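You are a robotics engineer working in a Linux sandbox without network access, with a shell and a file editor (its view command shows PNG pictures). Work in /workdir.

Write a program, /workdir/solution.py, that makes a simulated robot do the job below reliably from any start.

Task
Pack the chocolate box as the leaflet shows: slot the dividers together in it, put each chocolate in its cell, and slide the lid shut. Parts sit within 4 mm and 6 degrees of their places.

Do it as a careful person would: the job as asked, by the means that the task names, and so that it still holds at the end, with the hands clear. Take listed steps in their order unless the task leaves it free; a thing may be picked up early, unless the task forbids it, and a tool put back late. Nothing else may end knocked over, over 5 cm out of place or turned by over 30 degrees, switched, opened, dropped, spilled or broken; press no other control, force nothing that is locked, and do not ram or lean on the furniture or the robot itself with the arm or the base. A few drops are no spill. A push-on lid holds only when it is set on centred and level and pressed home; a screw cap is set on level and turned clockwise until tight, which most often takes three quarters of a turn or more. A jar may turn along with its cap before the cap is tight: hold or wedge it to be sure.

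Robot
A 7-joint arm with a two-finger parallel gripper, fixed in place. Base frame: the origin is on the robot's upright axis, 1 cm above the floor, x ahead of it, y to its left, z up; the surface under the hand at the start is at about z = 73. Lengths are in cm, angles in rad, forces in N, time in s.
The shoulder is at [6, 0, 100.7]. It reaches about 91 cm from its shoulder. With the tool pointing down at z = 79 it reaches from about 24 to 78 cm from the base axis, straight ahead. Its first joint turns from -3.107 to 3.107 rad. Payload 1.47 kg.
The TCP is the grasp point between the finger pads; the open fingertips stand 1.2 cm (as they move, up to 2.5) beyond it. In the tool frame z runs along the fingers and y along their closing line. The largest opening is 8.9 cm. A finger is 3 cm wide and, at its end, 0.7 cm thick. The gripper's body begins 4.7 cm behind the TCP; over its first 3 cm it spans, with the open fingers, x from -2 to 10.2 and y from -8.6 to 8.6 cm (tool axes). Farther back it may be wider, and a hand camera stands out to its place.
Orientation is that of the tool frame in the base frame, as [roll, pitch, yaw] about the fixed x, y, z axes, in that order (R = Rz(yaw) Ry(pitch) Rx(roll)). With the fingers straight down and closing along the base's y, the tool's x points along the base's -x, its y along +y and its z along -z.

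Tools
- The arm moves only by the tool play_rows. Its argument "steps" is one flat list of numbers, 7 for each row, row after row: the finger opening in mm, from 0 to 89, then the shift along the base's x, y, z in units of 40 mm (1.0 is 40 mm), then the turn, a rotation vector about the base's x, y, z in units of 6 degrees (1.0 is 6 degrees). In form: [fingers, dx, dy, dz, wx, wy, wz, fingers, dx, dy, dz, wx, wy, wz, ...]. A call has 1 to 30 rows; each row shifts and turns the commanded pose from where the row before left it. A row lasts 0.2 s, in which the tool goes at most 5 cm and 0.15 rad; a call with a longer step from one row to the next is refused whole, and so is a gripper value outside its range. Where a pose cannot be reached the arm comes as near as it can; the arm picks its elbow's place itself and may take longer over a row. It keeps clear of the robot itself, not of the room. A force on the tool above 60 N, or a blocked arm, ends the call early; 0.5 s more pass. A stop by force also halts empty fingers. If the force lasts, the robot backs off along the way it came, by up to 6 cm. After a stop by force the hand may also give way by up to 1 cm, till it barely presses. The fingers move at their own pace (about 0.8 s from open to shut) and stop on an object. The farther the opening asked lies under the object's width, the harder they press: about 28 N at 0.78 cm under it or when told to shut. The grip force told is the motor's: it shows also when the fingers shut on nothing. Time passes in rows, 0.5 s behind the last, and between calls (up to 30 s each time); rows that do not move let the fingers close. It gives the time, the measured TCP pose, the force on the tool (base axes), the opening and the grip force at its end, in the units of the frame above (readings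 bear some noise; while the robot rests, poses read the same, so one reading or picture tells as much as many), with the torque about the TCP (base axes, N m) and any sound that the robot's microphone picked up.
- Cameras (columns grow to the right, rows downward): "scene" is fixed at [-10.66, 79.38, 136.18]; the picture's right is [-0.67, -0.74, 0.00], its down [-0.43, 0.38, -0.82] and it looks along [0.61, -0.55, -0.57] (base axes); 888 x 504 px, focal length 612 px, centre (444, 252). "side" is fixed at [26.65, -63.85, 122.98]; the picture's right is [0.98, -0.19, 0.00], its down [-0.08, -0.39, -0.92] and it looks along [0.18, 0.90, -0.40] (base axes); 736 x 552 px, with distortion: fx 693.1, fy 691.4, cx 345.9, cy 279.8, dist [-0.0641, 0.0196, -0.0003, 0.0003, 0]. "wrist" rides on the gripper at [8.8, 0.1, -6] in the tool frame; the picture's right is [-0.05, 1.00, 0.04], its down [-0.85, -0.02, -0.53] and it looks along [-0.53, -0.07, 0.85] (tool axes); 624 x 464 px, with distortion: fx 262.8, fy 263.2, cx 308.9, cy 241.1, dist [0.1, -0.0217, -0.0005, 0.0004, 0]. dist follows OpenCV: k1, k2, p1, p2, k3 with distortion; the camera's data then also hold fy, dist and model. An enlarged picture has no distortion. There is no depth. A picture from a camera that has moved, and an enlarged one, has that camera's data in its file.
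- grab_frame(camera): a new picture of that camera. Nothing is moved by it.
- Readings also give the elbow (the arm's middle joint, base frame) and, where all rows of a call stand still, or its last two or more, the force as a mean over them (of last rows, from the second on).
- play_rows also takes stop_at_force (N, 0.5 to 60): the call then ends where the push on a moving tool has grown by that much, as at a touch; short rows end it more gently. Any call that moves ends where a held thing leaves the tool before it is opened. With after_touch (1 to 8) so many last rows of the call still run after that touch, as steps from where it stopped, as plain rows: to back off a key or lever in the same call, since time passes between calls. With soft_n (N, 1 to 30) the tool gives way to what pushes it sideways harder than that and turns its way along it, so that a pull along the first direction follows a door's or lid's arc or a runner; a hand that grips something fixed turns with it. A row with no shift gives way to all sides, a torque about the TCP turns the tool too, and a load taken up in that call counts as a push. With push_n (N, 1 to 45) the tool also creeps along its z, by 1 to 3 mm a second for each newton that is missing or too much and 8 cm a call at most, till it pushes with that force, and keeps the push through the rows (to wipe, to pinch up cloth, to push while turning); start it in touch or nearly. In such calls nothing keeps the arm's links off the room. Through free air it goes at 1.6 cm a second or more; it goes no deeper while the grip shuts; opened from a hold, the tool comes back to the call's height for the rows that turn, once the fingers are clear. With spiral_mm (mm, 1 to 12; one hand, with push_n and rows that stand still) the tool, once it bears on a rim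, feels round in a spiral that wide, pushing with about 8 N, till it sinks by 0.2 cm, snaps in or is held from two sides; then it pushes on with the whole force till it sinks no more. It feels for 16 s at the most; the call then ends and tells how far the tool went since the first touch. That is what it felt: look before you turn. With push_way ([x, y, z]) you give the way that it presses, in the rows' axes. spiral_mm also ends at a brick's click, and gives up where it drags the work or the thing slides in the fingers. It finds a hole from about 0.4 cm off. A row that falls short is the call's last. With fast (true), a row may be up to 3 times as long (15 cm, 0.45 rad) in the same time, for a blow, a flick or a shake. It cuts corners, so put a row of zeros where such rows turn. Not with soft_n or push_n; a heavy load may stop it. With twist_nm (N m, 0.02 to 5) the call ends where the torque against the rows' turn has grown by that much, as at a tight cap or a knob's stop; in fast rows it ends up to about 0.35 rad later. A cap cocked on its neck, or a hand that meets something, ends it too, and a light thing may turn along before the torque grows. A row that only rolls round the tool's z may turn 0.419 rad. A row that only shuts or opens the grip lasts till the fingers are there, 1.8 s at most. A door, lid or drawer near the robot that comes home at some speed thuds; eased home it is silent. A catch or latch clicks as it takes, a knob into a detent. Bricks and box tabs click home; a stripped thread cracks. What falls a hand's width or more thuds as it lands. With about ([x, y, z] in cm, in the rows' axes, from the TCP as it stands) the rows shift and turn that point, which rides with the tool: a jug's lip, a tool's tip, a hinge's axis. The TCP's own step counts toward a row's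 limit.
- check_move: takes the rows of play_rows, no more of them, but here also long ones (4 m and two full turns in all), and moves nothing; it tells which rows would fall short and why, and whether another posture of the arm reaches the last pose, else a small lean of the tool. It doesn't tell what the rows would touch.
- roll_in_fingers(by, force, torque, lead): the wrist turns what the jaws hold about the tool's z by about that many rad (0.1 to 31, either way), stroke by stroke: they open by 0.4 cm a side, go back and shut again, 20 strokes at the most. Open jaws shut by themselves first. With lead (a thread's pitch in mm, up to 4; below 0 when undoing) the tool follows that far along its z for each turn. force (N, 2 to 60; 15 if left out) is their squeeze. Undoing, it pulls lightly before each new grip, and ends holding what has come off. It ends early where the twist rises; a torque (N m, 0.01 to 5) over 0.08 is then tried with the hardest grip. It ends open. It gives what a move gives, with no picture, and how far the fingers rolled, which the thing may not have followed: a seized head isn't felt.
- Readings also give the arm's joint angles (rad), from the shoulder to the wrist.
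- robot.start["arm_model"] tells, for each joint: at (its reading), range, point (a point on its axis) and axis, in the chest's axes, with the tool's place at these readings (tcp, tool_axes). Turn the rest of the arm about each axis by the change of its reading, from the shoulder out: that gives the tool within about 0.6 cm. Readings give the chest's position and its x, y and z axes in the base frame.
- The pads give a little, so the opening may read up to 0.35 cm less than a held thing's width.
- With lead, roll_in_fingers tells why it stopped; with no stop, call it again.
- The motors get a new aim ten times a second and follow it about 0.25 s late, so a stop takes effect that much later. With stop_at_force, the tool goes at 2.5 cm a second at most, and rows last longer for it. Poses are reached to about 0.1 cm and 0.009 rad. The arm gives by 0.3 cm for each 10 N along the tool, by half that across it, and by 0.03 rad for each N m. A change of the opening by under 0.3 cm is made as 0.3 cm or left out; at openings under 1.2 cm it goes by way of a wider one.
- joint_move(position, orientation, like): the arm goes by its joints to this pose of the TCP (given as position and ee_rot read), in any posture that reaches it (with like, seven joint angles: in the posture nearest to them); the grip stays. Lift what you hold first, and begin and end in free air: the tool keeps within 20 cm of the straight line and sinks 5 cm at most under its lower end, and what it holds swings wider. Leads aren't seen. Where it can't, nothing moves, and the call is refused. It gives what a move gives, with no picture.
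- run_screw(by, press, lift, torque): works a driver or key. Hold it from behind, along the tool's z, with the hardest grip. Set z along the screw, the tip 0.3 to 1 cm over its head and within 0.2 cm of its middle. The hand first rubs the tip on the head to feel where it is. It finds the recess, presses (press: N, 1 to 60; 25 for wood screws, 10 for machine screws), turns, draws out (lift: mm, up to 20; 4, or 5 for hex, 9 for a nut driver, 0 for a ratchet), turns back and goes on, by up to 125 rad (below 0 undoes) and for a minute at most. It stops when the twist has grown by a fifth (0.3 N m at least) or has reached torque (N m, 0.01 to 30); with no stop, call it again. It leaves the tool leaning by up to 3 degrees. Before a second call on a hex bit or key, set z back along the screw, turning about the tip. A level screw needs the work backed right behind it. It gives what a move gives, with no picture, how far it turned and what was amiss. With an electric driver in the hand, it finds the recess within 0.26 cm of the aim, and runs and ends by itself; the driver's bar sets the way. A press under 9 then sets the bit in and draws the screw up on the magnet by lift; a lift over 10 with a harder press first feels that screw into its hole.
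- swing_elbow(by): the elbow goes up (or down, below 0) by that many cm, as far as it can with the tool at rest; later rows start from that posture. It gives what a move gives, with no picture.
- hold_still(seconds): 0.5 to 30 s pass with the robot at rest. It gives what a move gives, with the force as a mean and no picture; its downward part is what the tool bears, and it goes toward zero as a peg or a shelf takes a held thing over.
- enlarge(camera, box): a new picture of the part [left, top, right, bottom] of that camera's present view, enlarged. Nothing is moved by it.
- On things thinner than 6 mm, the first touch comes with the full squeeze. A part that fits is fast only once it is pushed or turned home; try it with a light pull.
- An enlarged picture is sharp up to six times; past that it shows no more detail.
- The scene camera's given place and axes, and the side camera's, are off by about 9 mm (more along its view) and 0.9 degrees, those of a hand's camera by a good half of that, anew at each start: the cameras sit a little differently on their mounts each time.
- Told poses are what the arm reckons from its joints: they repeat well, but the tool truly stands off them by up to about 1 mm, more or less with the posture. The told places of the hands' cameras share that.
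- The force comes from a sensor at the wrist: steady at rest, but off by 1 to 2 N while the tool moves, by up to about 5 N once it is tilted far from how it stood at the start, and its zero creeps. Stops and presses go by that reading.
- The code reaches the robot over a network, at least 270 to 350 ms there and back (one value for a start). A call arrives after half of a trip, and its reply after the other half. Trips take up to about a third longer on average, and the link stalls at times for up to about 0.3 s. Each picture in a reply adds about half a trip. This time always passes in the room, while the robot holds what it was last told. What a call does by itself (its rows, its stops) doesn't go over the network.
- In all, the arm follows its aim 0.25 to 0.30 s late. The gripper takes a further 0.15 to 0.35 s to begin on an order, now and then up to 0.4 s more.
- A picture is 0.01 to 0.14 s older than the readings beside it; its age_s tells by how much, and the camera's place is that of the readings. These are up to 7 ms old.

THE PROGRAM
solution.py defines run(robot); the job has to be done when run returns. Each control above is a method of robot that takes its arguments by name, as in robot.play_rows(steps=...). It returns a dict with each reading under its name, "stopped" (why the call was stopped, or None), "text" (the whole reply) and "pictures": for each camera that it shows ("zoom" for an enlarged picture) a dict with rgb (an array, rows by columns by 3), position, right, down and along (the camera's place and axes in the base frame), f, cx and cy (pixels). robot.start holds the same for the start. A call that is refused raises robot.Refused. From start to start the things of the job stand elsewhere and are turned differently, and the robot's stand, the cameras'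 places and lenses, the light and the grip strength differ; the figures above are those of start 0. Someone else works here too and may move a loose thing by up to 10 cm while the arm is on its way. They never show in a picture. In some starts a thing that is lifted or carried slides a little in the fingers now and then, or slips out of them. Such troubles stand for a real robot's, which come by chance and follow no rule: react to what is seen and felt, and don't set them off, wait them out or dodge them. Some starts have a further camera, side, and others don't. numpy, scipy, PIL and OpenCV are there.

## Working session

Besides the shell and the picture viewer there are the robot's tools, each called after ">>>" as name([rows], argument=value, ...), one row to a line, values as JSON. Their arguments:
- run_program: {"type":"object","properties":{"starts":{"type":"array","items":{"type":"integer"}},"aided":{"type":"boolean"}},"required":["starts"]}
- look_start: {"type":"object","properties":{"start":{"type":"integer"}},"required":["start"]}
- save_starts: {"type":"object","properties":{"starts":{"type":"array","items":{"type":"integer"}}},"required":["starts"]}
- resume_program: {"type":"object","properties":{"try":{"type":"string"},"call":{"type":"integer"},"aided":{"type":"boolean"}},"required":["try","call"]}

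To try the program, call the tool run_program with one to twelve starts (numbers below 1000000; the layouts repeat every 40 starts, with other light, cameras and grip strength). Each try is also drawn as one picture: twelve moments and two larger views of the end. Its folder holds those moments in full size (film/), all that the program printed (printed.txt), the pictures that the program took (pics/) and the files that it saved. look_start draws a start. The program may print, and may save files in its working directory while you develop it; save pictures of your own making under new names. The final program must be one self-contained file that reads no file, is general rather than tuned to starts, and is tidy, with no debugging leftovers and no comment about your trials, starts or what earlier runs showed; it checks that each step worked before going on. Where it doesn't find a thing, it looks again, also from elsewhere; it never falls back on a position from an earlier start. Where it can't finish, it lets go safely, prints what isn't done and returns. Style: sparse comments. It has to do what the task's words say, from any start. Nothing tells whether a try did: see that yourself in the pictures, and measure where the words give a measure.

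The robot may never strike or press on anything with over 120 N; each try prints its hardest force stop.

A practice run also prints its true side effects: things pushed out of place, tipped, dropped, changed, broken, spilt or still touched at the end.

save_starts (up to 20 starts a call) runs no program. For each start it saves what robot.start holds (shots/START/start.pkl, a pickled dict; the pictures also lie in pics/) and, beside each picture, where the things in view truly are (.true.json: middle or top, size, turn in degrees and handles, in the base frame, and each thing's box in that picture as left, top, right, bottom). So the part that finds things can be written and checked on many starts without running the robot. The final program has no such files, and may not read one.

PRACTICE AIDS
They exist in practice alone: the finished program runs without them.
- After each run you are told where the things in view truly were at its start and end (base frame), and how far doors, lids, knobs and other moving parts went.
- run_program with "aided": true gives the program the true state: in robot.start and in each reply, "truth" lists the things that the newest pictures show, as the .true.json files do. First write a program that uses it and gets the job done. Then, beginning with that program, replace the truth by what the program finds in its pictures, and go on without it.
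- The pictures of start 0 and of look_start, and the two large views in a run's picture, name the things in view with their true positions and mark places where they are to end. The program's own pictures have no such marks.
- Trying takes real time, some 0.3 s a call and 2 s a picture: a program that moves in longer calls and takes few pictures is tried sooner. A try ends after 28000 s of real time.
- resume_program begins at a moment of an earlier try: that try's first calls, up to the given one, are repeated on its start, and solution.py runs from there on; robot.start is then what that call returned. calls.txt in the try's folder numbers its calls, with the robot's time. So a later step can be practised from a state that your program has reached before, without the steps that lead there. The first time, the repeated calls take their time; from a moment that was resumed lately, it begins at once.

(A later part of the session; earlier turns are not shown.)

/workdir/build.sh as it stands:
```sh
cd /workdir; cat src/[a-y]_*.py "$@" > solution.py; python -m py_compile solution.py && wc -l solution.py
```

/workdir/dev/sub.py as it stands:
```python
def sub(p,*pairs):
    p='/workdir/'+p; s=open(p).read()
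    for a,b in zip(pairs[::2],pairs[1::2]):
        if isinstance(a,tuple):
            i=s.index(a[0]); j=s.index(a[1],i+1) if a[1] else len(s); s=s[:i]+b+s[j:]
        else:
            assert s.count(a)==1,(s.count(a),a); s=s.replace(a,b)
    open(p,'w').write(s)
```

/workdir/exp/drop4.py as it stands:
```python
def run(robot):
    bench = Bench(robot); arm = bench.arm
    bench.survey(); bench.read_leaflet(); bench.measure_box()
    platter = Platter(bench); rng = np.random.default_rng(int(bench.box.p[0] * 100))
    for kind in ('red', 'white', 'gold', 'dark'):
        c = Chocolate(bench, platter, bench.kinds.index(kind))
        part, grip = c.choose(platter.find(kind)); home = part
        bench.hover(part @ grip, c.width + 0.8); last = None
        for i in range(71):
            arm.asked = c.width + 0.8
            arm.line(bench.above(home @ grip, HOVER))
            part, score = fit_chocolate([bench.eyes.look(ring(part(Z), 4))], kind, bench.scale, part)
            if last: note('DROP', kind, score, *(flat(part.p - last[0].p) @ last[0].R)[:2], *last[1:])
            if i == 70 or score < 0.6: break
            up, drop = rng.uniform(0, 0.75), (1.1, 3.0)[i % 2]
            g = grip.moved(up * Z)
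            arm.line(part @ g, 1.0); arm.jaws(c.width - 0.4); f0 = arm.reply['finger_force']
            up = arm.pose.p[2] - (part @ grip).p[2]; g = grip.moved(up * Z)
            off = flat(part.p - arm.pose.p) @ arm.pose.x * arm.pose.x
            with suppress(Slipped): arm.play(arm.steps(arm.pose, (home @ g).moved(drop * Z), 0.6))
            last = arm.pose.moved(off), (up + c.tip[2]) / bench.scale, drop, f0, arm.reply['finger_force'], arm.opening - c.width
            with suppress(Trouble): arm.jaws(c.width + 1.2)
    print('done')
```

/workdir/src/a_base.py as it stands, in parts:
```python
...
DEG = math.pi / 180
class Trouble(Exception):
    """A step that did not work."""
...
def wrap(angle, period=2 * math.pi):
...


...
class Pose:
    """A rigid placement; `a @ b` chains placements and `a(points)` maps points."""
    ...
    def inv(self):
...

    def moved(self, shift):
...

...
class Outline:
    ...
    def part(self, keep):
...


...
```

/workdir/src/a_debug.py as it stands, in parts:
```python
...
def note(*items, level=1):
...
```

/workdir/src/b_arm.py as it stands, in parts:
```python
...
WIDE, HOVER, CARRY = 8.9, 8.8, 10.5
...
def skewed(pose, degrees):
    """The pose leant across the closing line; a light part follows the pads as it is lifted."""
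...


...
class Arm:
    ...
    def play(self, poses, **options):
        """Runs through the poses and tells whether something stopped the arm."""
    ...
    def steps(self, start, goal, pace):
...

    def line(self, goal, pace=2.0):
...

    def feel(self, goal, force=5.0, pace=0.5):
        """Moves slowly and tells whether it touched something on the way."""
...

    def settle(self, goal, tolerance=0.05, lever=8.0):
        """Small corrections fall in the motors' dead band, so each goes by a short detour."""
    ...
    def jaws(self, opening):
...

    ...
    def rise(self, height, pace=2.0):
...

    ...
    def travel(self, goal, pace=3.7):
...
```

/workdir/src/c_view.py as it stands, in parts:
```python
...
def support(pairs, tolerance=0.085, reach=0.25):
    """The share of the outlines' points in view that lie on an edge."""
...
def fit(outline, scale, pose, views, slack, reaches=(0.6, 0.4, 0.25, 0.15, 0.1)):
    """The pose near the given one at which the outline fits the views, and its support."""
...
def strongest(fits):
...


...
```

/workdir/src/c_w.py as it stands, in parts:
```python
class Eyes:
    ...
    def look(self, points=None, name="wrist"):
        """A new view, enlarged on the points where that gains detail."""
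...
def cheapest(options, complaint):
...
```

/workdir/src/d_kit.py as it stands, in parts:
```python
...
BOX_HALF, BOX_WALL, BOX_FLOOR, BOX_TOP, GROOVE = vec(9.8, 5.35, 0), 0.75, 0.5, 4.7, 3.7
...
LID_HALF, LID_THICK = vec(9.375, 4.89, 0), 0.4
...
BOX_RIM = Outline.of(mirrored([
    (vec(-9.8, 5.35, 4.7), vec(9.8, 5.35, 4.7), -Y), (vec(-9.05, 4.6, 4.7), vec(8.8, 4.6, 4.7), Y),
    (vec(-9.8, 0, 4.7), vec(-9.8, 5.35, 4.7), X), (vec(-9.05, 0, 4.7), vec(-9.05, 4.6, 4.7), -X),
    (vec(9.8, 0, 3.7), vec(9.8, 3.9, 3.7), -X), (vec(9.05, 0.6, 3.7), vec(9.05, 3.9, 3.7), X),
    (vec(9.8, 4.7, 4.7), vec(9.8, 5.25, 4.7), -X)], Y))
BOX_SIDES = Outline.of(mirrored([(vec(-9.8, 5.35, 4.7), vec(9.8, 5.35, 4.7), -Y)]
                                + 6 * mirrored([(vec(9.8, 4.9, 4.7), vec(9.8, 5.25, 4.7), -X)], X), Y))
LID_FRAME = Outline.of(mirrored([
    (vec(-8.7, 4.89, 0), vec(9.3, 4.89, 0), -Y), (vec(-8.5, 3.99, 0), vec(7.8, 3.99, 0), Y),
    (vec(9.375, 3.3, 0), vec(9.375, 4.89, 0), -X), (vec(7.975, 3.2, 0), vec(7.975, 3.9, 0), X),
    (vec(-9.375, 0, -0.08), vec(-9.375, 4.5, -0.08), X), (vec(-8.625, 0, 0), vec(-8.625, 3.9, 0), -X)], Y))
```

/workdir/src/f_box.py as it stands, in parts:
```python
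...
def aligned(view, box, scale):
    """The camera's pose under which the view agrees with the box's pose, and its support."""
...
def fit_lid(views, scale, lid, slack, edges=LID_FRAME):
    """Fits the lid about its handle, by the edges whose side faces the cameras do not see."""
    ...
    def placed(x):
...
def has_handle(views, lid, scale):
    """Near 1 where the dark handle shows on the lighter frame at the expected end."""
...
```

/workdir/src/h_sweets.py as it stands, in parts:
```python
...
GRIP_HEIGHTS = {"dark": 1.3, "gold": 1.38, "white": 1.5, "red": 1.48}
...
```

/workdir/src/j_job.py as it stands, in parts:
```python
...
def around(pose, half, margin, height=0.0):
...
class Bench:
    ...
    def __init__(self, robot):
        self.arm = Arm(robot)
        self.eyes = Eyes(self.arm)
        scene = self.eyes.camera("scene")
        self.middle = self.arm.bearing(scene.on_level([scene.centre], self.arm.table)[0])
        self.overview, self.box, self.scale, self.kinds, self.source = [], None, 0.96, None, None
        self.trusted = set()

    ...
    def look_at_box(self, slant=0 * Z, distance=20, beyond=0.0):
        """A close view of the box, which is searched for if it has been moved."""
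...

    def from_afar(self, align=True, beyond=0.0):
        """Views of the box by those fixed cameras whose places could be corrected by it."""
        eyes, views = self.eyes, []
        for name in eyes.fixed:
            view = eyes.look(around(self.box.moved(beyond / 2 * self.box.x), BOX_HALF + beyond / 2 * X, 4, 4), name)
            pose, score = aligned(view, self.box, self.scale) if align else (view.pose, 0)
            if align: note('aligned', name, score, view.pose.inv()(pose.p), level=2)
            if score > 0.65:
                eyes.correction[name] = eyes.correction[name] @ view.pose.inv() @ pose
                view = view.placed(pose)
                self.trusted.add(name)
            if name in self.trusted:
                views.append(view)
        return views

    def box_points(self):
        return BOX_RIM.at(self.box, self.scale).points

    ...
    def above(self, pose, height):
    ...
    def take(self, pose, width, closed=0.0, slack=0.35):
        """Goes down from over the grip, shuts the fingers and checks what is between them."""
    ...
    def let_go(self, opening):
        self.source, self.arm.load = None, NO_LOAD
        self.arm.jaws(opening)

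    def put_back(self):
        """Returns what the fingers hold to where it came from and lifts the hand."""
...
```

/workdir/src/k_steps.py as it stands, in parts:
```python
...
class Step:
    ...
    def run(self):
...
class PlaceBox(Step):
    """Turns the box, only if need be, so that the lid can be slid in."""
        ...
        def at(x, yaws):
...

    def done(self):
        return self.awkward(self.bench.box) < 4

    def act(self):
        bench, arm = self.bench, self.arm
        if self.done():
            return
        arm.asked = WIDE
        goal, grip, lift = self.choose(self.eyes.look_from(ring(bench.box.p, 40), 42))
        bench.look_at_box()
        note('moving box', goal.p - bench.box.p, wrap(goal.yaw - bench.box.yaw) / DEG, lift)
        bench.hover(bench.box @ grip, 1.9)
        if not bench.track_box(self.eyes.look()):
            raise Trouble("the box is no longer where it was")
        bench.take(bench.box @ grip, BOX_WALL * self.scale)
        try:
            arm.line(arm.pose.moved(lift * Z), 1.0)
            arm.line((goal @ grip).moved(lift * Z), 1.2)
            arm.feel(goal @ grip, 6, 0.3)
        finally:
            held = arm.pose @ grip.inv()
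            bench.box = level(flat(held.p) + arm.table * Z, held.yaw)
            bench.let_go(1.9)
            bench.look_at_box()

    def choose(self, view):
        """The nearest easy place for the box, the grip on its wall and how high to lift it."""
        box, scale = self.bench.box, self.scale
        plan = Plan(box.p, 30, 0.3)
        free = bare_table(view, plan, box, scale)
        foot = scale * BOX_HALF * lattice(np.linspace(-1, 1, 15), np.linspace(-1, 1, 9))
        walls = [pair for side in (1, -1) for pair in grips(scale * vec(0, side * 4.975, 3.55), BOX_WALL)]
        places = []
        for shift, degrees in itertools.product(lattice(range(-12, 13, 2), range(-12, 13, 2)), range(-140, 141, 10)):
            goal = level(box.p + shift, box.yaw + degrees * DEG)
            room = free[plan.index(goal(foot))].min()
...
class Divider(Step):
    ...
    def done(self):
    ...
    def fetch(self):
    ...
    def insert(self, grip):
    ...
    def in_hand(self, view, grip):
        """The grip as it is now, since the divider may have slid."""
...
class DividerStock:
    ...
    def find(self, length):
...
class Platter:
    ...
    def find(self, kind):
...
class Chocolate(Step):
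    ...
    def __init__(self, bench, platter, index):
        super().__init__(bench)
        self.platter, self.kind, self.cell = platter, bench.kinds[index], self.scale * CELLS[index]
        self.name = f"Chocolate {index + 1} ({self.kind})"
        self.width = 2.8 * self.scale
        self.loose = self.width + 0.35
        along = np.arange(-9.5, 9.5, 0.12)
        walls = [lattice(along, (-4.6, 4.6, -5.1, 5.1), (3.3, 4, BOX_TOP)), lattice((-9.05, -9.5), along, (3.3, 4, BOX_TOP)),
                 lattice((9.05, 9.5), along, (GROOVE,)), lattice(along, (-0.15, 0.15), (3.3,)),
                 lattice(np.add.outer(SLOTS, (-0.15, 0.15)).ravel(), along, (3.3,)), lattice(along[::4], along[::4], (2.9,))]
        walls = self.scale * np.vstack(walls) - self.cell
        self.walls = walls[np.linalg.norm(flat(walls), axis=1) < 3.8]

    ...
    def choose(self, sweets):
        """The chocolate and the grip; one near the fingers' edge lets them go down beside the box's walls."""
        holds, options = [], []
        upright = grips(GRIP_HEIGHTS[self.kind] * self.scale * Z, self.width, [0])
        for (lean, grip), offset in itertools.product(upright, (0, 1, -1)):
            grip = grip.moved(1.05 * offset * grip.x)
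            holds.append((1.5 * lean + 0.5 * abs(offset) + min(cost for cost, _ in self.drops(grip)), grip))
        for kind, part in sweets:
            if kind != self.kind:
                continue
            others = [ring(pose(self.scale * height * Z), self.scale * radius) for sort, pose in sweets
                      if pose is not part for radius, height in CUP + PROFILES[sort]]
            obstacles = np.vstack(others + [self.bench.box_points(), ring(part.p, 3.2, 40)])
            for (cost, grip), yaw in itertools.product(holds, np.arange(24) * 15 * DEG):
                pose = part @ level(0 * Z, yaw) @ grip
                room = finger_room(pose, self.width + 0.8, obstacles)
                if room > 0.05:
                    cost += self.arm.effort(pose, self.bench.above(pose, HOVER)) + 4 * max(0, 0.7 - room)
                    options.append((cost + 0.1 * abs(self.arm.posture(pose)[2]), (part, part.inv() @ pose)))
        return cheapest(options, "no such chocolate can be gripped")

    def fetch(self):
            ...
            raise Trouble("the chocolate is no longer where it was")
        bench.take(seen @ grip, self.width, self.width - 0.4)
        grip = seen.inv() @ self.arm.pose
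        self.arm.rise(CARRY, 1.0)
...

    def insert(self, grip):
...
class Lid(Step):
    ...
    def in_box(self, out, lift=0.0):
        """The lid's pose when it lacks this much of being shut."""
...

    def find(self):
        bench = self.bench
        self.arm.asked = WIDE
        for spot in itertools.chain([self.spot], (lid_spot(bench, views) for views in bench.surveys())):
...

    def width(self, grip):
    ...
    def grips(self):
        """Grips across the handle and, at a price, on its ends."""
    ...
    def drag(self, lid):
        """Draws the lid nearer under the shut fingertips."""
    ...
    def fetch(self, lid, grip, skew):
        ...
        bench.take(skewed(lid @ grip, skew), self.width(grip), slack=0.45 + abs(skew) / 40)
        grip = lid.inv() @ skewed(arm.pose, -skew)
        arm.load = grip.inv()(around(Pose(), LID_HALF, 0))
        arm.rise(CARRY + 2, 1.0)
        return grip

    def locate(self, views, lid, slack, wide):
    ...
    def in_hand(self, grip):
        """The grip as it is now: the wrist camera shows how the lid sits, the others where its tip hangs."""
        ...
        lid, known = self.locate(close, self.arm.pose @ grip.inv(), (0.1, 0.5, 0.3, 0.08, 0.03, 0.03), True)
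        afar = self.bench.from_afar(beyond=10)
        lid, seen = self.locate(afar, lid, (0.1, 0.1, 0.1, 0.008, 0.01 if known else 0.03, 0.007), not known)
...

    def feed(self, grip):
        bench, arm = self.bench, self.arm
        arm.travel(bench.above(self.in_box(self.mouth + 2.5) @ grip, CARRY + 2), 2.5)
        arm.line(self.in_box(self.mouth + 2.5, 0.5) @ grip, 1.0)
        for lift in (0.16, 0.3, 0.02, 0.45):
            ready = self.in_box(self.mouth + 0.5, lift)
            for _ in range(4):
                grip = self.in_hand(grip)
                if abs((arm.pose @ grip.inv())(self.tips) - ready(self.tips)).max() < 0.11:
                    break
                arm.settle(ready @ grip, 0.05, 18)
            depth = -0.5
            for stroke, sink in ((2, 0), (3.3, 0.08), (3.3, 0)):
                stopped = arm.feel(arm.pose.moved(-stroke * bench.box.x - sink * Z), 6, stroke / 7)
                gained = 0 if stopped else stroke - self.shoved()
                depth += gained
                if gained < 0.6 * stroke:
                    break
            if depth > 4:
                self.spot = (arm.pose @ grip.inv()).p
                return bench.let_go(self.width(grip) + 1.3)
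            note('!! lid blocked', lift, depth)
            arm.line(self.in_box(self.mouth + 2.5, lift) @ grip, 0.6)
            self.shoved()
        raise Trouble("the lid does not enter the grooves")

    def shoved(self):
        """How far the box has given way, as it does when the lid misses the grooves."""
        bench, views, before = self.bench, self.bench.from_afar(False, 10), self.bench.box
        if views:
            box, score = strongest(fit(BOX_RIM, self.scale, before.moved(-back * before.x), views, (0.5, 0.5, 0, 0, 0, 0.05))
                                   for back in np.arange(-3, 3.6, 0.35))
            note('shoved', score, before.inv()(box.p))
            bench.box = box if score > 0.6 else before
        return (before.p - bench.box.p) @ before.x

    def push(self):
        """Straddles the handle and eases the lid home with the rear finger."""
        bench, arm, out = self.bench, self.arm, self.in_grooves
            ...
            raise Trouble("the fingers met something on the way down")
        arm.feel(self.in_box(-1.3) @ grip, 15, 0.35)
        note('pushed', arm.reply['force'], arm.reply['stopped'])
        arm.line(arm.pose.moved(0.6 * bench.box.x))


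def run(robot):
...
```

```bash
cd /workdir && python - <<'E'
import sys; sys.path.insert(0,'dev')
from sub import sub
sub('src/j_job.py',
("    def from_afar(","    def box_points"),
'''    def afar(self, name, beyond):
        return self.eyes.look(around(self.box.moved(beyond / 2 * self.box.x), BOX_HALF + beyond / 2 * X, 4, 4), name)

    def from_afar(self, beyond=0.0):
        """Views by those fixed cameras that see the box well enough to have their places corrected by it."""
        eyes, views, self.watching = self.eyes, [], []
        for name in eyes.fixed:
            view = self.afar(name, beyond)
            pose, score = aligned(view, self.box, self.scale)
            note('aligned', name, score, view.pose.inv()(pose.p), level=2)
            if score > 0.65:
                eyes.correction[name] = eyes.correction[name] @ view.pose.inv() @ pose
                views.append(view.placed(pose))
                self.watching.append(name)
        return views

    def shoved(self):
        """How far the box has given way along its length, as the fixed cameras see it."""
        before = self.box
        views = [self.afar(name, 10) for name in self.watching]
        fits = [fit(BOX_RIM, self.scale, before.moved(-back * before.x), [view], (0.5, 0.5, 0, 0, 0, 0.05))
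                for view in views for back in np.arange(-3, 3.6, 0.35)]
        self.box, score = strongest([(before, 0.55)] + fits)
        note('shoved', score, before.inv()(self.box.p), wrap(self.box.yaw - before.yaw) / DEG)
        return (before.p - self.box.p) @ before.x

''',
"self.trusted = set()","self.watching = []",
"""        self.arm.jaws(opening)

    def put_back""","""        with suppress(Slipped):
            self.arm.jaws(opening)

    def put_back""")
sub('src/k_steps.py',
("    def done(self):\n        view = self.bench.look_at_box(distance=30","    def find(self):\n        bench = self.bench\n        self.arm.asked"),
'''    def done(self):
        view, fits = self.bench.look_at_box(distance=30, beyond=12), []
        for out in np.arange(0, 14, 0.5):
            lid, score = fit_lid([view], self.scale, self.in_box(out), (0.4, 0.1, 0.05, 0, 0, 0.01), LID_ENDS)
            window = math.prod(support([(view, edge.at(lid, self.scale))], 0.25, 0.35) for edge in LID_WINDOW)
            fits.append((lid, (0.9 + 0.1 * score) * window * has_handle([view], lid, self.scale)))
        lid, score = strongest(fits)
        out = self.in_box(0).inv()(lid.p)[0]
        self.in_grooves = out if score > 0.4 else None
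        note('lid at', score, out)
        return score > 0.4 and out < 0.2

    def act(self):
        if self.in_grooves is not None:
            return self.push()
        lid = self.find()
        depth = self.depth(lid)
        if depth is None:
            PlaceBox(self.bench).run()
        options = self.options(lid)
        if all(math.isinf(cost) for cost, _ in options):
            return self.drag(lid)
        grip = self.fetch(lid, *cheapest(options, ""))
        if depth is None:
            grip, depth = self.feed(grip)
        else:
            self.arm.play(self.arm.steps(self.arm.pose, self.in_box(self.mouth - depth, 0.16) @ grip, 0.5))
        self.slide(grip, depth)

    def depth(self, lid):
        """How far the lid's tip already sticks in the grooves, if it does."""
        x, y, z = self.in_box(self.mouth).inv()(lid(-self.scale * LID_HALF[0] * X)) + self.scale * LID_HALF[0] * X
        return -x if x < -0.2 and abs(y) < 0.7 and abs(z) < 0.55 and lid.x @ self.bench.box.x > 0.97 else None

''',
"""        grip = lid.inv() @ skewed(arm.pose, -skew)
        arm.load = grip.inv()(around(Pose(), LID_HALF, 0))
        arm.rise(CARRY + 2, 1.0)
        return grip
""","""        return lid.inv() @ skewed(arm.pose, -skew)
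""",
"self.bench.from_afar(beyond=10)","self.bench.from_afar(10)",
("    def feed(self, grip):","    def push(self):"),
'''    def feed(self, grip):
        """Brings the lid's tip into the grooves; where it misses them, the box gives way."""
        bench, arm = self.bench, self.arm
        arm.load = grip.inv()(around(Pose(), LID_HALF, 0))
        arm.rise(CARRY + 2, 1.0)
        arm.travel(bench.above(self.in_box(self.mouth + 2.5) @ grip, CARRY + 2), 2.5)
        arm.line(self.in_box(self.mouth + 2.5, 0.5) @ grip, 1.0)
        for lift in (0.16, 0.3, 0.02, 0.45):
            ready = self.in_box(self.mouth + 0.5, lift)
            for _ in range(4):
                grip = self.in_hand(grip)
                if abs((arm.pose @ grip.inv())(self.tips) - ready(self.tips)).max() < 0.11:
                    break
                arm.settle(ready @ grip, 0.05, 18)
            stopped = arm.feel(arm.pose.moved(-2 * bench.box.x), 6, 0.3)
            depth = 1.5 - bench.shoved()
            if depth > 0.85 and not stopped:
                return grip, depth
            note('!! lid blocked', lift, depth)
            arm.line(self.in_box(self.mouth + 2.5, lift) @ grip, 0.6)
            bench.shoved()
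        raise Trouble("the lid does not enter the grooves")

    def slide(self, grip, depth):
        """Slides the held lid on until the grooves can bear it, and lets go."""
        bench, arm = self.bench, self.arm
        track, shoved = (bench.box.inv() @ arm.pose).moved(depth * X - 0.08 * Z), 0.0
        try:
            while depth + 0.6 * shoved < 7.2 and shoved < 7:
                if arm.play(arm.steps(arm.pose, bench.box @ track.moved(-(depth + 3.3) * X), 1.7 if shoved > 1 else 0.5)):
                    raise Trouble("the lid sticks in the grooves")
                way = max(0.0, bench.shoved())
                depth, shoved = depth + 3.3 - way, shoved + way
        finally:
            self.spot = (arm.pose @ grip.inv()).p
            bench.let_go(self.width(grip) + 1.3)

''',
"""        arm.feel(self.in_box(-1.3) @ grip, 15, 0.35)
""","""        if out > 3:
            arm.line(self.in_box(0.5) @ grip, 1.5)
        arm.feel(self.in_box(-1.3) @ grip, 15, 0.35)
""",
"""        self.loose = self.width + 0.35
""","""        self.loose, self.height = self.width + 0.35, GRIP_HEIGHTS[self.kind]
""",
"grips(GRIP_HEIGHTS[self.kind] * self.scale * Z","grips(self.height * self.scale * Z",
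"""        bench.take(seen @ grip, self.width, self.width - 0.4)
""","""        self.height = max(0.9, self.height - 0.15)  # should another attempt be needed, it grips deeper
        bench.take(seen @ grip, self.width, self.width - 0.4)
""")
sub('src/d_kit.py',"-X)], Y))\n\n","""-X)], Y))
LID_ENDS = LID_FRAME.part(LID_FRAME.inward[:, 0] != 0)
LID_WINDOW = [LID_FRAME.part((LID_FRAME.inward @ way > 0) & (LID_FRAME.points @ way > 0)) for way in (X, -X, Y, -Y)]

""")
E
tail -8 src/d_kit.py; bash build.sh exp/spy.py
```

```text
LID_FRAME = Outline.of(mirrored([
    (vec(-8.7, 4.89, 0), vec(9.3, 4.89, 0), -Y), (vec(-8.5, 3.99, 0), vec(7.8, 3.99, 0), Y),
    (vec(9.375, 3.3, 0), vec(9.375, 4.89, 0), -X), (vec(7.975, 3.2, 0), vec(7.975, 3.9, 0), X),
    (vec(-9.375, 0, -0.08), vec(-9.375, 4.5, -0.08), X), (vec(-8.625, 0, 0), vec(-8.625, 3.9, 0), -X)], Y))
LID_ENDS = LID_FRAME.part(LID_FRAME.inward[:, 0] != 0)
LID_WINDOW = [LID_FRAME.part((LID_FRAME.inward @ way > 0) & (LID_FRAME.points @ way > 0)) for way in (X, -X, Y, -Y)]


1835 solution.py
```

>>> run_program(starts=[21,23,24,25,26,27,28,29,30,31,32,33], aided=true)

```text
start 21: the program ran to its end; ended at 699 s after 381 calls; force stops 0; side effects: none; picture: runs/028_start21/film.png
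truly, at the start (base frame, cm): chocolate box middle [26.5, 44.7, 76.4], turned 34.0 degrees; long divider middle [7.8, 70.0, 76.1], turned 53.0 degrees; short divider middle [8.3, 69.3, 76.1], turned -123.0 degrees; short divider middle [10.7, 67.4, 76.1], turned -125.0 degrees; short divider middle [15.3, 63.7, 76.1], turned 56.0 degrees; dark chocolate truffle middle [53.5, 24.3, 76.0], turned 52.0 degrees; gold foil praline middle [48.8, 22.8, 76.2], turned -76.0 degrees; white chocolate praline middle [44.0, 24.6, 75.8], turned -76.0 degrees; red foil praline middle [52.4, 15.6, 75.9], turned -48.0 degrees; white chocolate praline middle [50.0, 30.9, 75.8], turned -43.0 degrees; red foil praline middle [56.1, 21.1, 75.9], turned -67.0 degrees; dark chocolate truffle middle [44.5, 35.9, 76.0], turned 79.0 degrees; gold foil praline middle [41.5, 31.8, 76.2], turned -4.0 degrees; sliding lid middle [60.9, 34.4, 76.4], turned 6.0 degrees; chocolate platter middle [49.2, 26.2, 74.5], turned -48.0 degrees
truly, at the end (base frame, cm): chocolate box middle [24.4, 45.6, 76.4], turned -16.0 degrees; long divider middle [24.4, 45.6, 76.0], turned -16.0 degrees; short divider middle [20.1, 46.8, 76.0], turned -106.0 degrees; short divider middle [28.7, 44.3, 76.0], turned -106.0 degrees; short divider middle [24.4, 45.6, 76.0], turned 74.0 degrees; dark chocolate truffle middle [25.9, 42.9, 75.9], turned 158.0 degrees; gold foil praline middle [23.1, 48.4, 76.0], turned -36.0 degrees; white chocolate praline middle [27.1, 47.1, 75.6], turned -36.0 degrees; red foil praline middle [31.7, 45.9, 75.7], turned -36.0 degrees; white chocolate praline middle [17.5, 45.2, 75.6], turned -42.0 degrees; red foil praline middle [21.7, 44.0, 75.7], turned -24.0 degrees; dark chocolate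 truffle middle [18.8, 49.7, 75.9], turned 156.0 degrees; gold foil praline middle [30.2, 41.5, 76.0], turned 72.0 degrees; sliding lid middle [24.7, 45.5, 78.7], turned -16.0 degrees; chocolate platter middle [49.2, 26.2, 74.5], turned -48.0 degrees; chocolate box leaflet middle [52.4, 64.6, 86.6], turned -45.0 degrees
0 troubles; The box is packed and its lid is shut.

start 23: the program ran to its end; ended at 707 s after 387 calls; force stops 0; side effects: none; picture: runs/028_start23/film.png
truly, at the start (base frame, cm): chocolate box middle [31.3, 46.3, 76.3], turned 123.0 degrees; long divider middle [8.0, 67.6, 76.0], turned 50.0 degrees; short divider middle [7.9, 64.8, 76.0], turned -141.0 degrees; short divider middle [10.2, 61.8, 76.0], turned -141.0 degrees; short divider middle [11.2, 60.0, 76.0], turned -144.0 degrees; dark chocolate truffle middle [55.6, 21.9, 75.9], turned 36.0 degrees; gold foil praline middle [51.4, 32.0, 76.0], turned -104.0 degrees; white chocolate praline middle [50.9, 26.2, 75.6], turned -89.0 degrees; red foil praline middle [60.1, 20.2, 75.7], turned -94.0 degrees; white chocolate praline middle [55.6, 32.2, 75.6], turned -116.0 degrees; red foil praline middle [47.1, 30.6, 75.7], turned -88.0 degrees; dark chocolate truffle middle [64.1, 24.0, 75.9], turned 164.0 degrees; gold foil praline middle [58.8, 25.6, 76.0], turned -136.0 degrees; sliding lid middle [61.6, 49.6, 76.2], turned -51.0 degrees; chocolate platter middle [55.9, 26.2, 74.3], turned -37.0 degrees
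truly, at the end (base frame, cm): chocolate box middle [32.2, 45.7, 76.3], turned 143.0 degrees; long divider middle [32.2, 45.8, 75.9], turned 143.0 degrees; short divider middle [28.6, 48.5, 75.9], turned -128.0 degrees; short divider middle [35.9, 43.0, 75.9], turned -128.0 degrees; short divider middle [32.3, 45.8, 75.9], turned -127.0 degrees; dark chocolate truffle middle [36.2, 39.7, 75.8], turned 95.0 degrees; gold foil praline middle [28.3, 51.8, 75.9], turned -17.0 degrees; white chocolate praline middle [29.0, 45.3, 75.5], turned -63.0 degrees; red foil praline middle [25.5, 48.0, 75.6], turned -97.0 degrees; white chocolate praline middle [38.9, 43.4, 75.5], turned -136.0 degrees; red foil praline middle [35.4, 46.2, 75.6], turned -62.0 degrees; dark chocolate truffle middle [31.9, 49.0, 75.8], turned -166.0 degrees; gold foil praline middle [32.6, 42.5, 75.9], turned -114.0 degrees; sliding lid middle [31.9, 46.0, 78.6], turned 143.0 degrees; divider block middle [9.2, 63.1, 74.7], turned -51.0 degrees; chocolate platter middle [55.9, 26.2, 74.3], turned -37.0 degrees
0 troubles; The box is packed and its lid is shut.

start 24: the program ran to its end; ended at 945 s after 503 calls; force stops 0; side effects: none; picture: runs/028_start24/film.png
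truly, at the start (base frame, cm): chocolate box middle [41.6, 51.9, 75.6], turned -107.0 degrees; long divider middle [22.6, 73.1, 75.3], turned 40.0 degrees; short divider middle [24.8, 69.8, 75.3], turned -147.0 degrees; short divider middle [26.3, 68.5, 75.3], turned -141.0 degrees; short divider middle [26.4, 65.6, 75.3], turned -140.0 degrees; dark chocolate truffle middle [43.4, 26.1, 75.2], turned -157.0 degrees; gold foil praline middle [54.1, 20.4, 75.4], turned -63.0 degrees; white chocolate praline middle [51.4, 23.7, 75.0], turned -63.0 degrees; red foil praline middle [60.0, 25.0, 75.1], turned -141.0 degrees; white chocolate praline middle [55.7, 26.9, 75.0], turned 51.0 degrees; red foil praline middle [58.6, 15.5, 75.1], turned -138.0 degrees; dark chocolate truffle middle [50.5, 29.4, 75.2], turned -56.0 degrees; gold foil praline middle [63.4, 20.8, 75.4], turned 40.0 degrees; sliding lid middle [62.9, 37.7, 75.6], turned -47.0 degrees; chocolate platter middle [54.9, 23.9, 73.7], turned -33.0 degrees
truly, at the end (base frame, cm): chocolate box middle [41.6, 52.1, 75.6], turned -106.0 degrees; long divider middle [41.6, 52.0, 75.2], turned 74.0 degrees; short divider middle [42.8, 56.2, 75.2], turned 163.0 degrees; short divider middle [41.6, 52.1, 75.2], turned 164.0 degrees; short divider middle [40.4, 47.9, 75.2], turned 164.0 degrees; dark chocolate truffle middle [39.0, 50.6, 75.1], turned 162.0 degrees; gold foil praline middle [37.7, 46.5, 75.2], turned -45.0 degrees; white chocolate praline middle [41.4, 58.8, 74.9], turned -156.0 degrees; red foil praline middle [40.1, 54.7, 75.0], turned 169.0 degrees; white chocolate praline middle [43.1, 49.3, 74.9], turned 20.0 degrees; red foil praline middle [41.6, 45.3, 75.0], turned -24.0 degrees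; dark chocolate truffle middle [45.7, 57.4, 75.1], turned -56.0 degrees; gold foil praline middle [44.5, 53.5, 75.2], turned 11.0 degrees; sliding lid middle [38.7, 42.5, 77.8], turned -106.0 degrees; chocolate platter middle [54.9, 23.9, 73.7], turned -33.0 degrees; lid rest middle [65.0, 38.7, 74.0], turned -22.0 degrees
8 troubles; Not done from this step on. The lid: it did not work after several attempts.

start 25: the program ran to its end; ended at 752 s after 409 calls; force stops 0; side effects: none; picture: runs/028_start25/film.png
truly, at the start (base frame, cm): chocolate box middle [37.9, 40.7, 75.9], turned 58.0 degrees; long divider middle [26.4, 66.6, 75.0], turned 11.0 degrees; short divider middle [30.4, 58.5, 75.6], turned -152.0 degrees; short divider middle [30.3, 54.8, 75.6], turned -162.0 degrees; short divider middle [31.7, 53.0, 75.6], turned -157.0 degrees; dark chocolate truffle middle [60.3, 7.3, 75.5], turned -178.0 degrees; gold foil praline middle [50.7, 24.8, 75.6], turned -71.0 degrees; white chocolate praline middle [62.8, 14.3, 75.3], turned 129.0 degrees; red foil praline middle [57.6, 21.0, 75.4], turned -172.0 degrees; white chocolate praline middle [48.5, 20.4, 75.3], turned -26.0 degrees; red foil praline middle [52.5, 15.9, 75.4], turned 51.0 degrees; dark chocolate truffle middle [53.2, 11.7, 75.5], turned 33.0 degrees; gold foil praline middle [57.6, 15.9, 75.6], turned -49.0 degrees; sliding lid middle [67.7, 36.4, 75.7], turned -63.0 degrees; chocolate platter middle [56.0, 16.4, 74.0], turned -51.0 degrees
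truly, at the end (base frame, cm): chocolate box middle [48.3, 27.3, 75.9], turned 130.0 degrees; long divider middle [48.3, 27.4, 75.5], turned 130.0 degrees; short divider middle [45.5, 30.8, 75.5], turned -140.0 degrees; short divider middle [48.3, 27.4, 75.5], turned -140.0 degrees; short divider middle [51.1, 24.0, 75.5], turned -140.0 degrees; dark chocolate truffle middle [50.7, 20.9, 75.4], turned -107.0 degrees; gold foil praline middle [48.0, 24.1, 75.5], turned -63.0 degrees; white chocolate praline middle [45.1, 27.6, 75.2], turned 149.0 degrees; red foil praline middle [42.2, 30.9, 75.3], turned 171.0 degrees; white chocolate praline middle [54.3, 23.8, 75.2], turned -61.0 degrees; red foil praline middle [51.4, 27.1, 75.3], turned 75.0 degrees; dark chocolate truffle middle [48.4, 30.8, 75.4], turned 3.0 degrees; gold foil praline middle [45.7, 34.0, 75.5], turned 18.0 degrees; sliding lid middle [48.1, 27.6, 78.2], turned 130.0 degrees; chocolate platter middle [61.3, 10.7, 74.0], turned -50.0 degrees; divider block middle [29.5, 58.1, 74.4], turned -67.0 degrees
0 troubles; The box is packed and its lid is shut.

start 26: the program ran to its end; ended at 730 s after 397 calls; force stops 0; side effects: none; picture: runs/028_start26/film.png
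truly, at the start (base frame, cm): chocolate box middle [28.6, 59.7, 76.9], turned 109.0 degrees; long divider middle [3.3, 78.0, 76.5], turned 57.0 degrees; short divider middle [7.7, 75.8, 76.5], turned -121.0 degrees; short divider middle [9.9, 71.8, 76.5], turned -128.0 degrees; short divider middle [12.8, 70.3, 76.5], turned -122.0 degrees; dark chocolate truffle middle [41.4, 40.8, 76.5], turned -4.0 degrees; gold foil praline middle [44.3, 45.7, 76.7], turned 170.0 degrees; white chocolate praline middle [43.6, 35.7, 76.3], turned 44.0 degrees; red foil praline middle [52.8, 28.8, 76.4], turned -169.0 degrees; white chocolate praline middle [51.2, 40.1, 76.3], turned 32.0 degrees; red foil praline middle [58.6, 32.0, 76.4], turned 46.0 degrees; dark chocolate truffle middle [48.9, 32.0, 76.5], turned -28.0 degrees; gold foil praline middle [55.5, 36.4, 76.7], turned 106.0 degrees; sliding lid middle [62.1, 52.9, 76.8], turned -55.0 degrees
truly, at the end (base frame, cm): chocolate box middle [38.0, 60.2, 76.9], turned 178.0 degrees; long divider middle [38.0, 60.2, 76.5], turned -2.0 degrees; short divider middle [42.4, 60.1, 76.5], turned -92.0 degrees; short divider middle [38.0, 60.2, 76.5], turned -92.0 degrees; short divider middle [33.5, 60.4, 76.5], turned -92.0 degrees; dark chocolate truffle middle [44.4, 57.8, 76.4], turned 85.0 degrees; gold foil praline middle [40.0, 57.9, 76.5], turned -146.0 degrees; white chocolate praline middle [35.9, 58.2, 76.1], turned 89.0 degrees; red foil praline middle [40.2, 62.5, 76.2], turned -111.0 degrees; white chocolate praline middle [44.7, 62.3, 76.1], turned 31.0 degrees; red foil praline middle [31.3, 58.2, 76.2], turned 59.0 degrees; dark chocolate truffle middle [35.8, 62.7, 76.4], turned 48.0 degrees; gold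 foil praline middle [31.4, 62.7, 76.5], turned -153.0 degrees; sliding lid middle [37.6, 60.2, 79.2], turned 178.0 degrees; chocolate box leaflet middle [44.4, 85.6, 88.8], turned -33.0 degrees; divider block middle [7.9, 75.0, 75.3], turned -33.0 degrees
0 troubles; The box is packed and its lid is shut.

start 27: the program ran to its end; ended at 859 s after 480 calls; force stops 0; side effects: none; picture: runs/028_start27/film.png
truly, at the start (base frame, cm): chocolate box middle [38.2, 53.0, 77.2], turned -87.0 degrees; long divider middle [19.8, 72.3, 76.8], turned 68.0 degrees; short divider middle [22.2, 69.5, 76.8], turned -123.0 degrees; short divider middle [23.7, 68.2, 76.8], turned -118.0 degrees; short divider middle [26.8, 66.5, 76.8], turned 62.0 degrees; dark chocolate truffle middle [55.6, 24.5, 76.8], turned -11.0 degrees; gold foil praline middle [60.7, 17.6, 77.0], turned -26.0 degrees; white chocolate praline middle [48.7, 32.5, 76.6], turned 144.0 degrees; red foil praline middle [53.8, 28.3, 76.7], turned -142.0 degrees; white chocolate praline middle [64.3, 20.0, 76.6], turned 122.0 degrees; red foil praline middle [52.4, 35.2, 76.7], turned 171.0 degrees; dark chocolate truffle middle [59.0, 29.7, 76.8], turned -63.0 degrees; gold foil praline middle [60.8, 24.4, 77.0], turned 70.0 degrees; sliding lid middle [73.1, 31.1, 77.1], turned -173.0 degrees
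truly, at the end (base frame, cm): chocolate box middle [37.7, 53.5, 77.2], turned -89.0 degrees; long divider middle [37.6, 53.5, 76.7], turned 91.0 degrees; short divider middle [37.5, 57.8, 76.7], turned -179.0 degrees; short divider middle [37.6, 53.5, 76.7], turned -179.0 degrees; short divider middle [37.7, 49.3, 76.7], turned 1.0 degrees; dark chocolate truffle middle [35.6, 51.2, 76.7], turned -107.0 degrees; gold foil praline middle [40.0, 55.7, 76.8], turned -32.0 degrees; white chocolate praline middle [35.4, 59.9, 76.4], turned 64.0 degrees; red foil praline middle [35.5, 55.6, 76.5], turned -174.0 degrees; white chocolate praline middle [40.1, 51.3, 76.4], turned 112.0 degrees; red foil praline middle [40.2, 47.6, 76.5], turned -78.0 degrees; dark chocolate truffle middle [40.3, 59.6, 76.7], turned -41.0 degrees; gold foil praline middle [35.8, 47.0, 76.8], turned 80.0 degrees; sliding lid middle [37.9, 43.7, 79.3], turned -89.0 degrees; chocolate platter middle [57.3, 27.0, 75.3], turned -54.0 degrees; divider block middle [22.2, 69.0, 75.7], turned -28.0 degrees
2 troubles; Not done from this step on. The lid: it did not work after several attempts.

start 28: the program ran to its end; ended at 792 s after 403 calls; force stops 0; side effects: none; picture: runs/028_start28/film.png
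truly, at the start (base frame, cm): chocolate box middle [38.8, 47.3, 77.2], turned 88.0 degrees; long divider middle [15.9, 52.0, 76.9], turned 16.0 degrees; short divider middle [14.7, 47.5, 76.9], turned -147.0 degrees; short divider middle [17.7, 45.3, 76.9], turned -155.0 degrees; short divider middle [18.0, 43.0, 76.9], turned -158.0 degrees; dark chocolate truffle middle [49.9, 14.7, 76.8], turned 119.0 degrees; gold foil praline middle [43.4, 23.3, 77.0], turned -167.0 degrees; white chocolate praline middle [41.2, 14.6, 76.6], turned -94.0 degrees; red foil praline middle [48.6, 8.0, 76.7], turned 85.0 degrees; white chocolate praline middle [48.2, 21.4, 76.6], turned -112.0 degrees; red foil praline middle [54.1, 8.9, 76.7], turned 117.0 degrees; dark chocolate truffle middle [46.8, 12.0, 76.8], turned -160.0 degrees; gold foil praline middle [39.7, 19.9, 77.0], turned 0.0 degrees; sliding lid middle [58.3, 29.3, 77.1], turned -36.0 degrees; divider block middle [15.9, 48.1, 75.7], turned -68.0 degrees
truly, at the end (base frame, cm): chocolate box middle [47.6, 42.1, 77.2], turned 147.0 degrees; long divider middle [47.5, 42.1, 76.8], turned 148.0 degrees; short divider middle [43.8, 44.5, 76.8], turned -123.0 degrees; short divider middle [47.5, 42.1, 76.8], turned 57.0 degrees; short divider middle [51.3, 39.7, 76.8], turned -123.0 degrees; dark chocolate truffle middle [51.8, 36.5, 76.7], turned -150.0 degrees; gold foil praline middle [42.9, 47.7, 76.8], turned -94.0 degrees; white chocolate praline middle [54.5, 40.2, 76.5], turned -110.0 degrees; red foil praline middle [50.5, 42.9, 76.6], turned 130.0 degrees; white chocolate praline middle [44.4, 41.4, 76.5], turned -88.0 degrees; red foil praline middle [40.6, 43.8, 76.6], turned 116.0 degrees; dark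 chocolate truffle middle [46.8, 45.4, 76.7], turned -74.0 degrees; gold foil praline middle [48.1, 39.1, 76.8], turned 23.0 degrees; sliding lid middle [47.3, 42.3, 79.5], turned 147.0 degrees; divider block middle [15.9, 48.1, 75.7], turned -68.0 degrees; chocolate box leaflet middle [58.6, 63.9, 88.2], turned -58.0 degrees
0 troubles; The box is packed and its lid is shut.

start 29: the program ran to its end; ended at 726 s after 394 calls; force stops 0; side effects: none; picture: runs/028_start29/film.png
truly, at the start (base frame, cm): chocolate box middle [41.5, 34.1, 76.3], turned 126.0 degrees; long divider middle [19.5, 59.4, 76.0], turned 52.0 degrees; short divider middle [23.8, 54.9, 76.0], turned -116.0 degrees; short divider middle [27.2, 53.3, 76.0], turned -116.0 degrees; short divider middle [30.5, 51.7, 76.0], turned -116.0 degrees; dark chocolate truffle middle [42.5, 6.4, 75.9], turned -176.0 degrees; gold foil praline middle [46.1, -1.3, 76.0], turned -117.0 degrees; white chocolate praline middle [45.7, 3.1, 75.6], turned 81.0 degrees; red foil praline middle [51.0, -7.7, 75.7], turned 153.0 degrees; white chocolate praline middle [52.8, 2.1, 75.6], turned -14.0 degrees; red foil praline middle [58.5, -1.8, 75.7], turned -36.0 degrees; dark chocolate truffle middle [50.5, 8.6, 75.9], turned -54.0 degrees; gold foil praline middle [45.9, 9.1, 76.0], turned 147.0 degrees; sliding lid middle [66.5, 17.2, 76.0], turned -72.0 degrees; chocolate box leaflet middle [53.0, 57.5, 87.7], turned -36.0 degrees; lid rest middle [60.9, 17.2, 74.6], turned -129.0 degrees
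truly, at the end (base frame, cm): chocolate box middle [42.9, 32.8, 76.3], turned 126.0 degrees; long divider middle [42.8, 32.9, 75.9], turned 126.0 degrees; short divider middle [42.9, 32.9, 75.9], turned -143.0 degrees; short divider middle [40.2, 36.5, 75.9], turned -144.0 degrees; short divider middle [45.5, 29.2, 75.9], turned -144.0 degrees; dark chocolate truffle middle [43.4, 36.1, 75.8], turned -124.0 degrees; gold foil praline middle [40.7, 39.8, 75.9], turned -82.0 degrees; white chocolate praline middle [48.8, 28.9, 75.5], turned 63.0 degrees; red foil praline middle [46.0, 32.6, 75.6], turned -149.0 degrees; white chocolate praline middle [39.6, 33.4, 75.5], turned 28.0 degrees; red foil praline middle [36.8, 37.0, 75.6], turned -44.0 degrees; dark chocolate truffle middle [44.9, 26.1, 75.8], turned -5.0 degrees; gold foil praline middle [42.3, 29.7, 75.9], turned 176.0 degrees; sliding lid middle [42.7, 33.1, 78.6], turned 126.0 degrees; chocolate box leaflet middle [53.0, 57.5, 87.7], turned -36.0 degrees; divider block middle [25.5, 54.1, 74.7], turned -26.0 degrees
0 troubles; The box is packed and its lid is shut.

start 30: the program ran to its end; ended at 724 s after 388 calls; force stops 0; side effects: none; picture: runs/028_start30/film.png
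truly, at the start (base frame, cm): chocolate box middle [38.1, 39.6, 75.8], turned 7.0 degrees; long divider middle [8.5, 55.9, 75.5], turned 37.0 degrees; short divider middle [9.2, 52.7, 75.5], turned -151.0 degrees; short divider middle [10.1, 50.5, 75.5], turned -149.0 degrees; short divider middle [12.0, 47.2, 75.5], turned -149.0 degrees; dark chocolate truffle middle [48.9, 16.1, 75.4], turned 171.0 degrees; gold foil praline middle [49.0, 21.1, 75.6], turned 39.0 degrees; white chocolate praline middle [60.6, 7.7, 75.2], turned -59.0 degrees; red foil praline middle [44.7, 16.0, 75.3], turned -88.0 degrees; white chocolate praline middle [50.6, 9.9, 75.2], turned -79.0 degrees; red foil praline middle [57.3, 12.1, 75.3], turned 121.0 degrees; dark chocolate truffle middle [53.4, 18.1, 75.4], turned -180.0 degrees; gold foil praline middle [52.6, 4.1, 75.6], turned 169.0 degrees; sliding lid middle [64.4, 31.8, 75.7], turned 26.0 degrees; divider block middle [9.1, 52.1, 74.2], turned -59.0 degrees
truly, at the end (base frame, cm): chocolate box middle [37.5, 40.1, 75.8], turned -22.0 degrees; long divider middle [37.5, 40.1, 75.4], turned -22.0 degrees; short divider middle [33.2, 41.9, 75.4], turned 67.0 degrees; short divider middle [37.5, 40.1, 75.4], turned -112.0 degrees; short divider middle [41.7, 38.4, 75.4], turned -113.0 degrees; dark chocolate truffle middle [38.6, 37.0, 75.3], turned -140.0 degrees; gold foil praline middle [42.9, 35.4, 75.4], turned 117.0 degrees; white chocolate praline middle [30.2, 40.5, 75.0], turned -46.0 degrees; red foil praline middle [34.6, 38.9, 75.1], turned -42.0 degrees; white chocolate praline middle [40.5, 41.5, 75.0], turned -29.0 degrees; red foil praline middle [44.7, 39.7, 75.1], turned 135.0 degrees; dark chocolate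 truffle middle [32.0, 44.9, 75.3], turned 99.0 degrees; gold foil praline middle [36.2, 43.2, 75.4], turned -120.0 degrees; sliding lid middle [37.8, 39.9, 78.2], turned -22.0 degrees; chocolate platter middle [52.1, 12.9, 73.8], turned -57.0 degrees; lid rest middle [65.4, 30.9, 74.1], turned -27.0 degrees
0 troubles; The box is packed and its lid is shut.

start 31: the program ran to its end; ended at 720 s after 405 calls; force stops 0; side effects: none; picture: runs/028_start31/film.png
truly, at the start (base frame, cm): chocolate box middle [26.8, 33.0, 75.8], turned 152.0 degrees; long divider middle [13.7, 61.2, 75.5], turned 21.0 degrees; short divider middle [13.1, 58.2, 75.5], turned -168.0 degrees; short divider middle [14.0, 56.3, 75.5], turned -161.0 degrees; short divider middle [15.5, 50.4, 74.9], turned -165.0 degrees; dark chocolate truffle middle [46.0, 11.5, 75.5], turned -147.0 degrees; gold foil praline middle [36.8, 16.4, 75.6], turned 63.0 degrees; white chocolate praline middle [40.6, 15.6, 75.2], turned -39.0 degrees; red foil praline middle [50.9, 14.8, 75.3], turned 173.0 degrees; white chocolate praline middle [45.8, 17.3, 75.2], turned 106.0 degrees; red foil praline middle [42.0, 20.3, 75.3], turned -80.0 degrees; dark chocolate truffle middle [56.2, 5.7, 75.5], turned -69.0 degrees; gold foil praline middle [50.1, 6.9, 75.6], turned -24.0 degrees; sliding lid middle [58.0, 20.4, 75.8], turned 123.0 degrees; divider block middle [13.4, 58.0, 74.3], turned -71.0 degrees; chocolate box leaflet middle [53.5, 68.7, 87.9], turned -34.0 degrees
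truly, at the end (base frame, cm): chocolate box middle [27.4, 32.7, 75.8], turned 152.0 degrees; long divider middle [27.4, 32.7, 75.4], turned 152.0 degrees; short divider middle [27.4, 32.8, 75.4], turned -118.0 degrees; short divider middle [31.2, 30.7, 75.4], turned 62.0 degrees; short divider middle [23.7, 34.8, 75.4], turned 61.0 degrees; dark chocolate truffle middle [32.0, 27.8, 75.3], turned -55.0 degrees; gold foil praline middle [22.8, 37.7, 75.5], turned 151.0 degrees; white chocolate praline middle [34.2, 31.6, 75.1], turned -60.0 degrees; red foil praline middle [20.8, 33.6, 75.2], turned 172.0 degrees; white chocolate praline middle [24.6, 32.0, 75.1], turned 154.0 degrees; red foil praline middle [30.4, 33.8, 75.2], turned -40.0 degrees; dark chocolate truffle middle [26.6, 35.8, 75.3], turned -19.0 degrees; gold foil praline middle [28.3, 29.8, 75.5], turned 34.0 degrees; sliding lid middle [27.1, 32.9, 78.0], turned 152.0 degrees; divider block middle [13.5, 57.9, 74.3], turned -71.0 degrees; chocolate platter middle [46.7, 13.1, 74.0], turned -50.0 degrees
0 troubles; The box is packed and its lid is shut.

start 32: the program ran to its end; ended at 691 s after 380 calls; force stops 0; side effects: none; picture: runs/028_start32/film.png
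truly, at the start (base frame, cm): chocolate box middle [35.8, 31.8, 76.2], turned 80.0 degrees; long divider middle [7.9, 56.1, 75.3], turned 56.0 degrees; short divider middle [10.7, 51.4, 75.9], turned -129.0 degrees; short divider middle [17.8, 48.9, 75.9], turned -128.0 degrees; short divider middle [18.7, 44.8, 75.9], turned -130.0 degrees; dark chocolate truffle middle [47.6, 8.0, 75.8], turned -103.0 degrees; gold foil praline middle [53.1, 1.1, 75.9], turned 66.0 degrees; white chocolate praline middle [49.6, 3.6, 75.6], turned -54.0 degrees; red foil praline middle [57.3, -6.6, 75.7], turned -61.0 degrees; white chocolate praline middle [56.3, 8.3, 75.6], turned 134.0 degrees; red foil praline middle [59.9, -3.3, 75.7], turned 48.0 degrees; dark chocolate truffle middle [51.1, 14.5, 75.8], turned -28.0 degrees; gold foil praline middle [58.9, 4.2, 75.9], turned 28.0 degrees; sliding lid middle [67.5, 17.8, 76.1], turned -66.0 degrees; divider block middle [14.2, 50.1, 74.7], turned -43.0 degrees
truly, at the end (base frame, cm): chocolate box middle [36.5, 29.8, 76.2], turned 100.0 degrees; long divider middle [36.5, 29.8, 75.8], turned 100.0 degrees; short divider middle [35.7, 34.1, 75.8], turned -170.0 degrees; short divider middle [36.5, 29.8, 75.8], turned -170.0 degrees; short divider middle [37.3, 25.5, 75.8], turned -170.0 degrees; dark chocolate truffle middle [38.4, 32.5, 75.7], turned -59.0 degrees; gold foil praline middle [37.5, 36.6, 75.9], turned 31.0 degrees; white chocolate praline middle [39.7, 23.8, 75.5], turned 91.0 degrees; red foil praline middle [39.0, 28.1, 75.6], turned -56.0 degrees; white chocolate praline middle [33.9, 31.7, 75.5], turned 156.0 degrees; red foil praline middle [33.1, 35.8, 75.6], turned 13.0 degrees; dark chocolate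 truffle middle [35.5, 23.0, 75.7], turned 21.0 degrees; gold foil praline middle [34.6, 27.4, 75.9], turned 46.0 degrees; sliding lid middle [36.5, 30.1, 78.5], turned 100.0 degrees; divider block middle [14.2, 50.1, 74.7], turned -43.0 degrees; chocolate box leaflet middle [57.5, 57.1, 86.6], turned -38.0 degrees
0 troubles; The box is packed and its lid is shut.

start 33: the program ran to its end; ended at 745 s after 403 calls; force stops 0; side effects: none; picture: runs/028_start33/film.png
truly, at the start (base frame, cm): chocolate box middle [28.2, 53.8, 76.3], turned 9.0 degrees; long divider middle [3.3, 73.0, 76.0], turned 61.0 degrees; short divider middle [7.9, 66.7, 76.0], turned -122.0 degrees; short divider middle [10.6, 66.6, 76.0], turned -121.0 degrees; short divider middle [13.8, 64.7, 76.0], turned -121.0 degrees; dark chocolate truffle middle [42.9, 26.9, 75.9], turned 103.0 degrees; gold foil praline middle [49.8, 20.3, 76.0], turned -8.0 degrees; white chocolate praline middle [44.8, 22.3, 75.6], turned 87.0 degrees; red foil praline middle [53.8, 17.1, 75.7], turned 92.0 degrees; white chocolate praline middle [48.6, 28.7, 75.6], turned -26.0 degrees; red foil praline middle [58.2, 19.0, 75.7], turned 133.0 degrees; dark chocolate truffle middle [44.2, 33.1, 75.9], turned 74.0 degrees; gold foil praline middle [56.1, 24.4, 76.0], turned -102.0 degrees; sliding lid middle [55.1, 43.7, 76.2], turned -49.0 degrees; chocolate platter middle [50.7, 24.1, 74.3], turned -42.0 degrees
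truly, at the end (base frame, cm): chocolate box middle [26.0, 54.7, 76.3], turned -19.0 degrees; long divider middle [26.0, 54.7, 75.9], turned -19.0 degrees; short divider middle [26.0, 54.7, 75.9], turned -109.0 degrees; short divider middle [21.7, 56.2, 75.9], turned -109.0 degrees; short divider middle [30.3, 53.3, 75.9], turned -109.0 degrees; dark chocolate truffle middle [27.4, 51.9, 75.8], turned 102.0 degrees; gold foil praline middle [31.8, 50.3, 75.9], turned 82.0 degrees; white chocolate praline middle [19.0, 54.8, 75.5], turned 84.0 degrees; red foil praline middle [23.2, 53.3, 75.6], turned 143.0 degrees; white chocolate praline middle [28.9, 56.3, 75.5], turned 15.0 degrees; red foil praline middle [33.3, 54.8, 75.6], turned 142.0 degrees; dark chocolate truffle middle [20.3, 59.2, 75.8], turned 149.0 degrees; gold foil praline middle [24.7, 57.7, 75.9], turned -62.0 degrees; sliding lid middle [26.3, 54.6, 78.7], turned -19.0 degrees; divider block middle [9.0, 67.6, 74.8], turned -31.0 degrees; lid rest middle [59.2, 42.3, 74.6], turned -20.0 degrees
1 troubles; The box is packed and its lid is shut.
```

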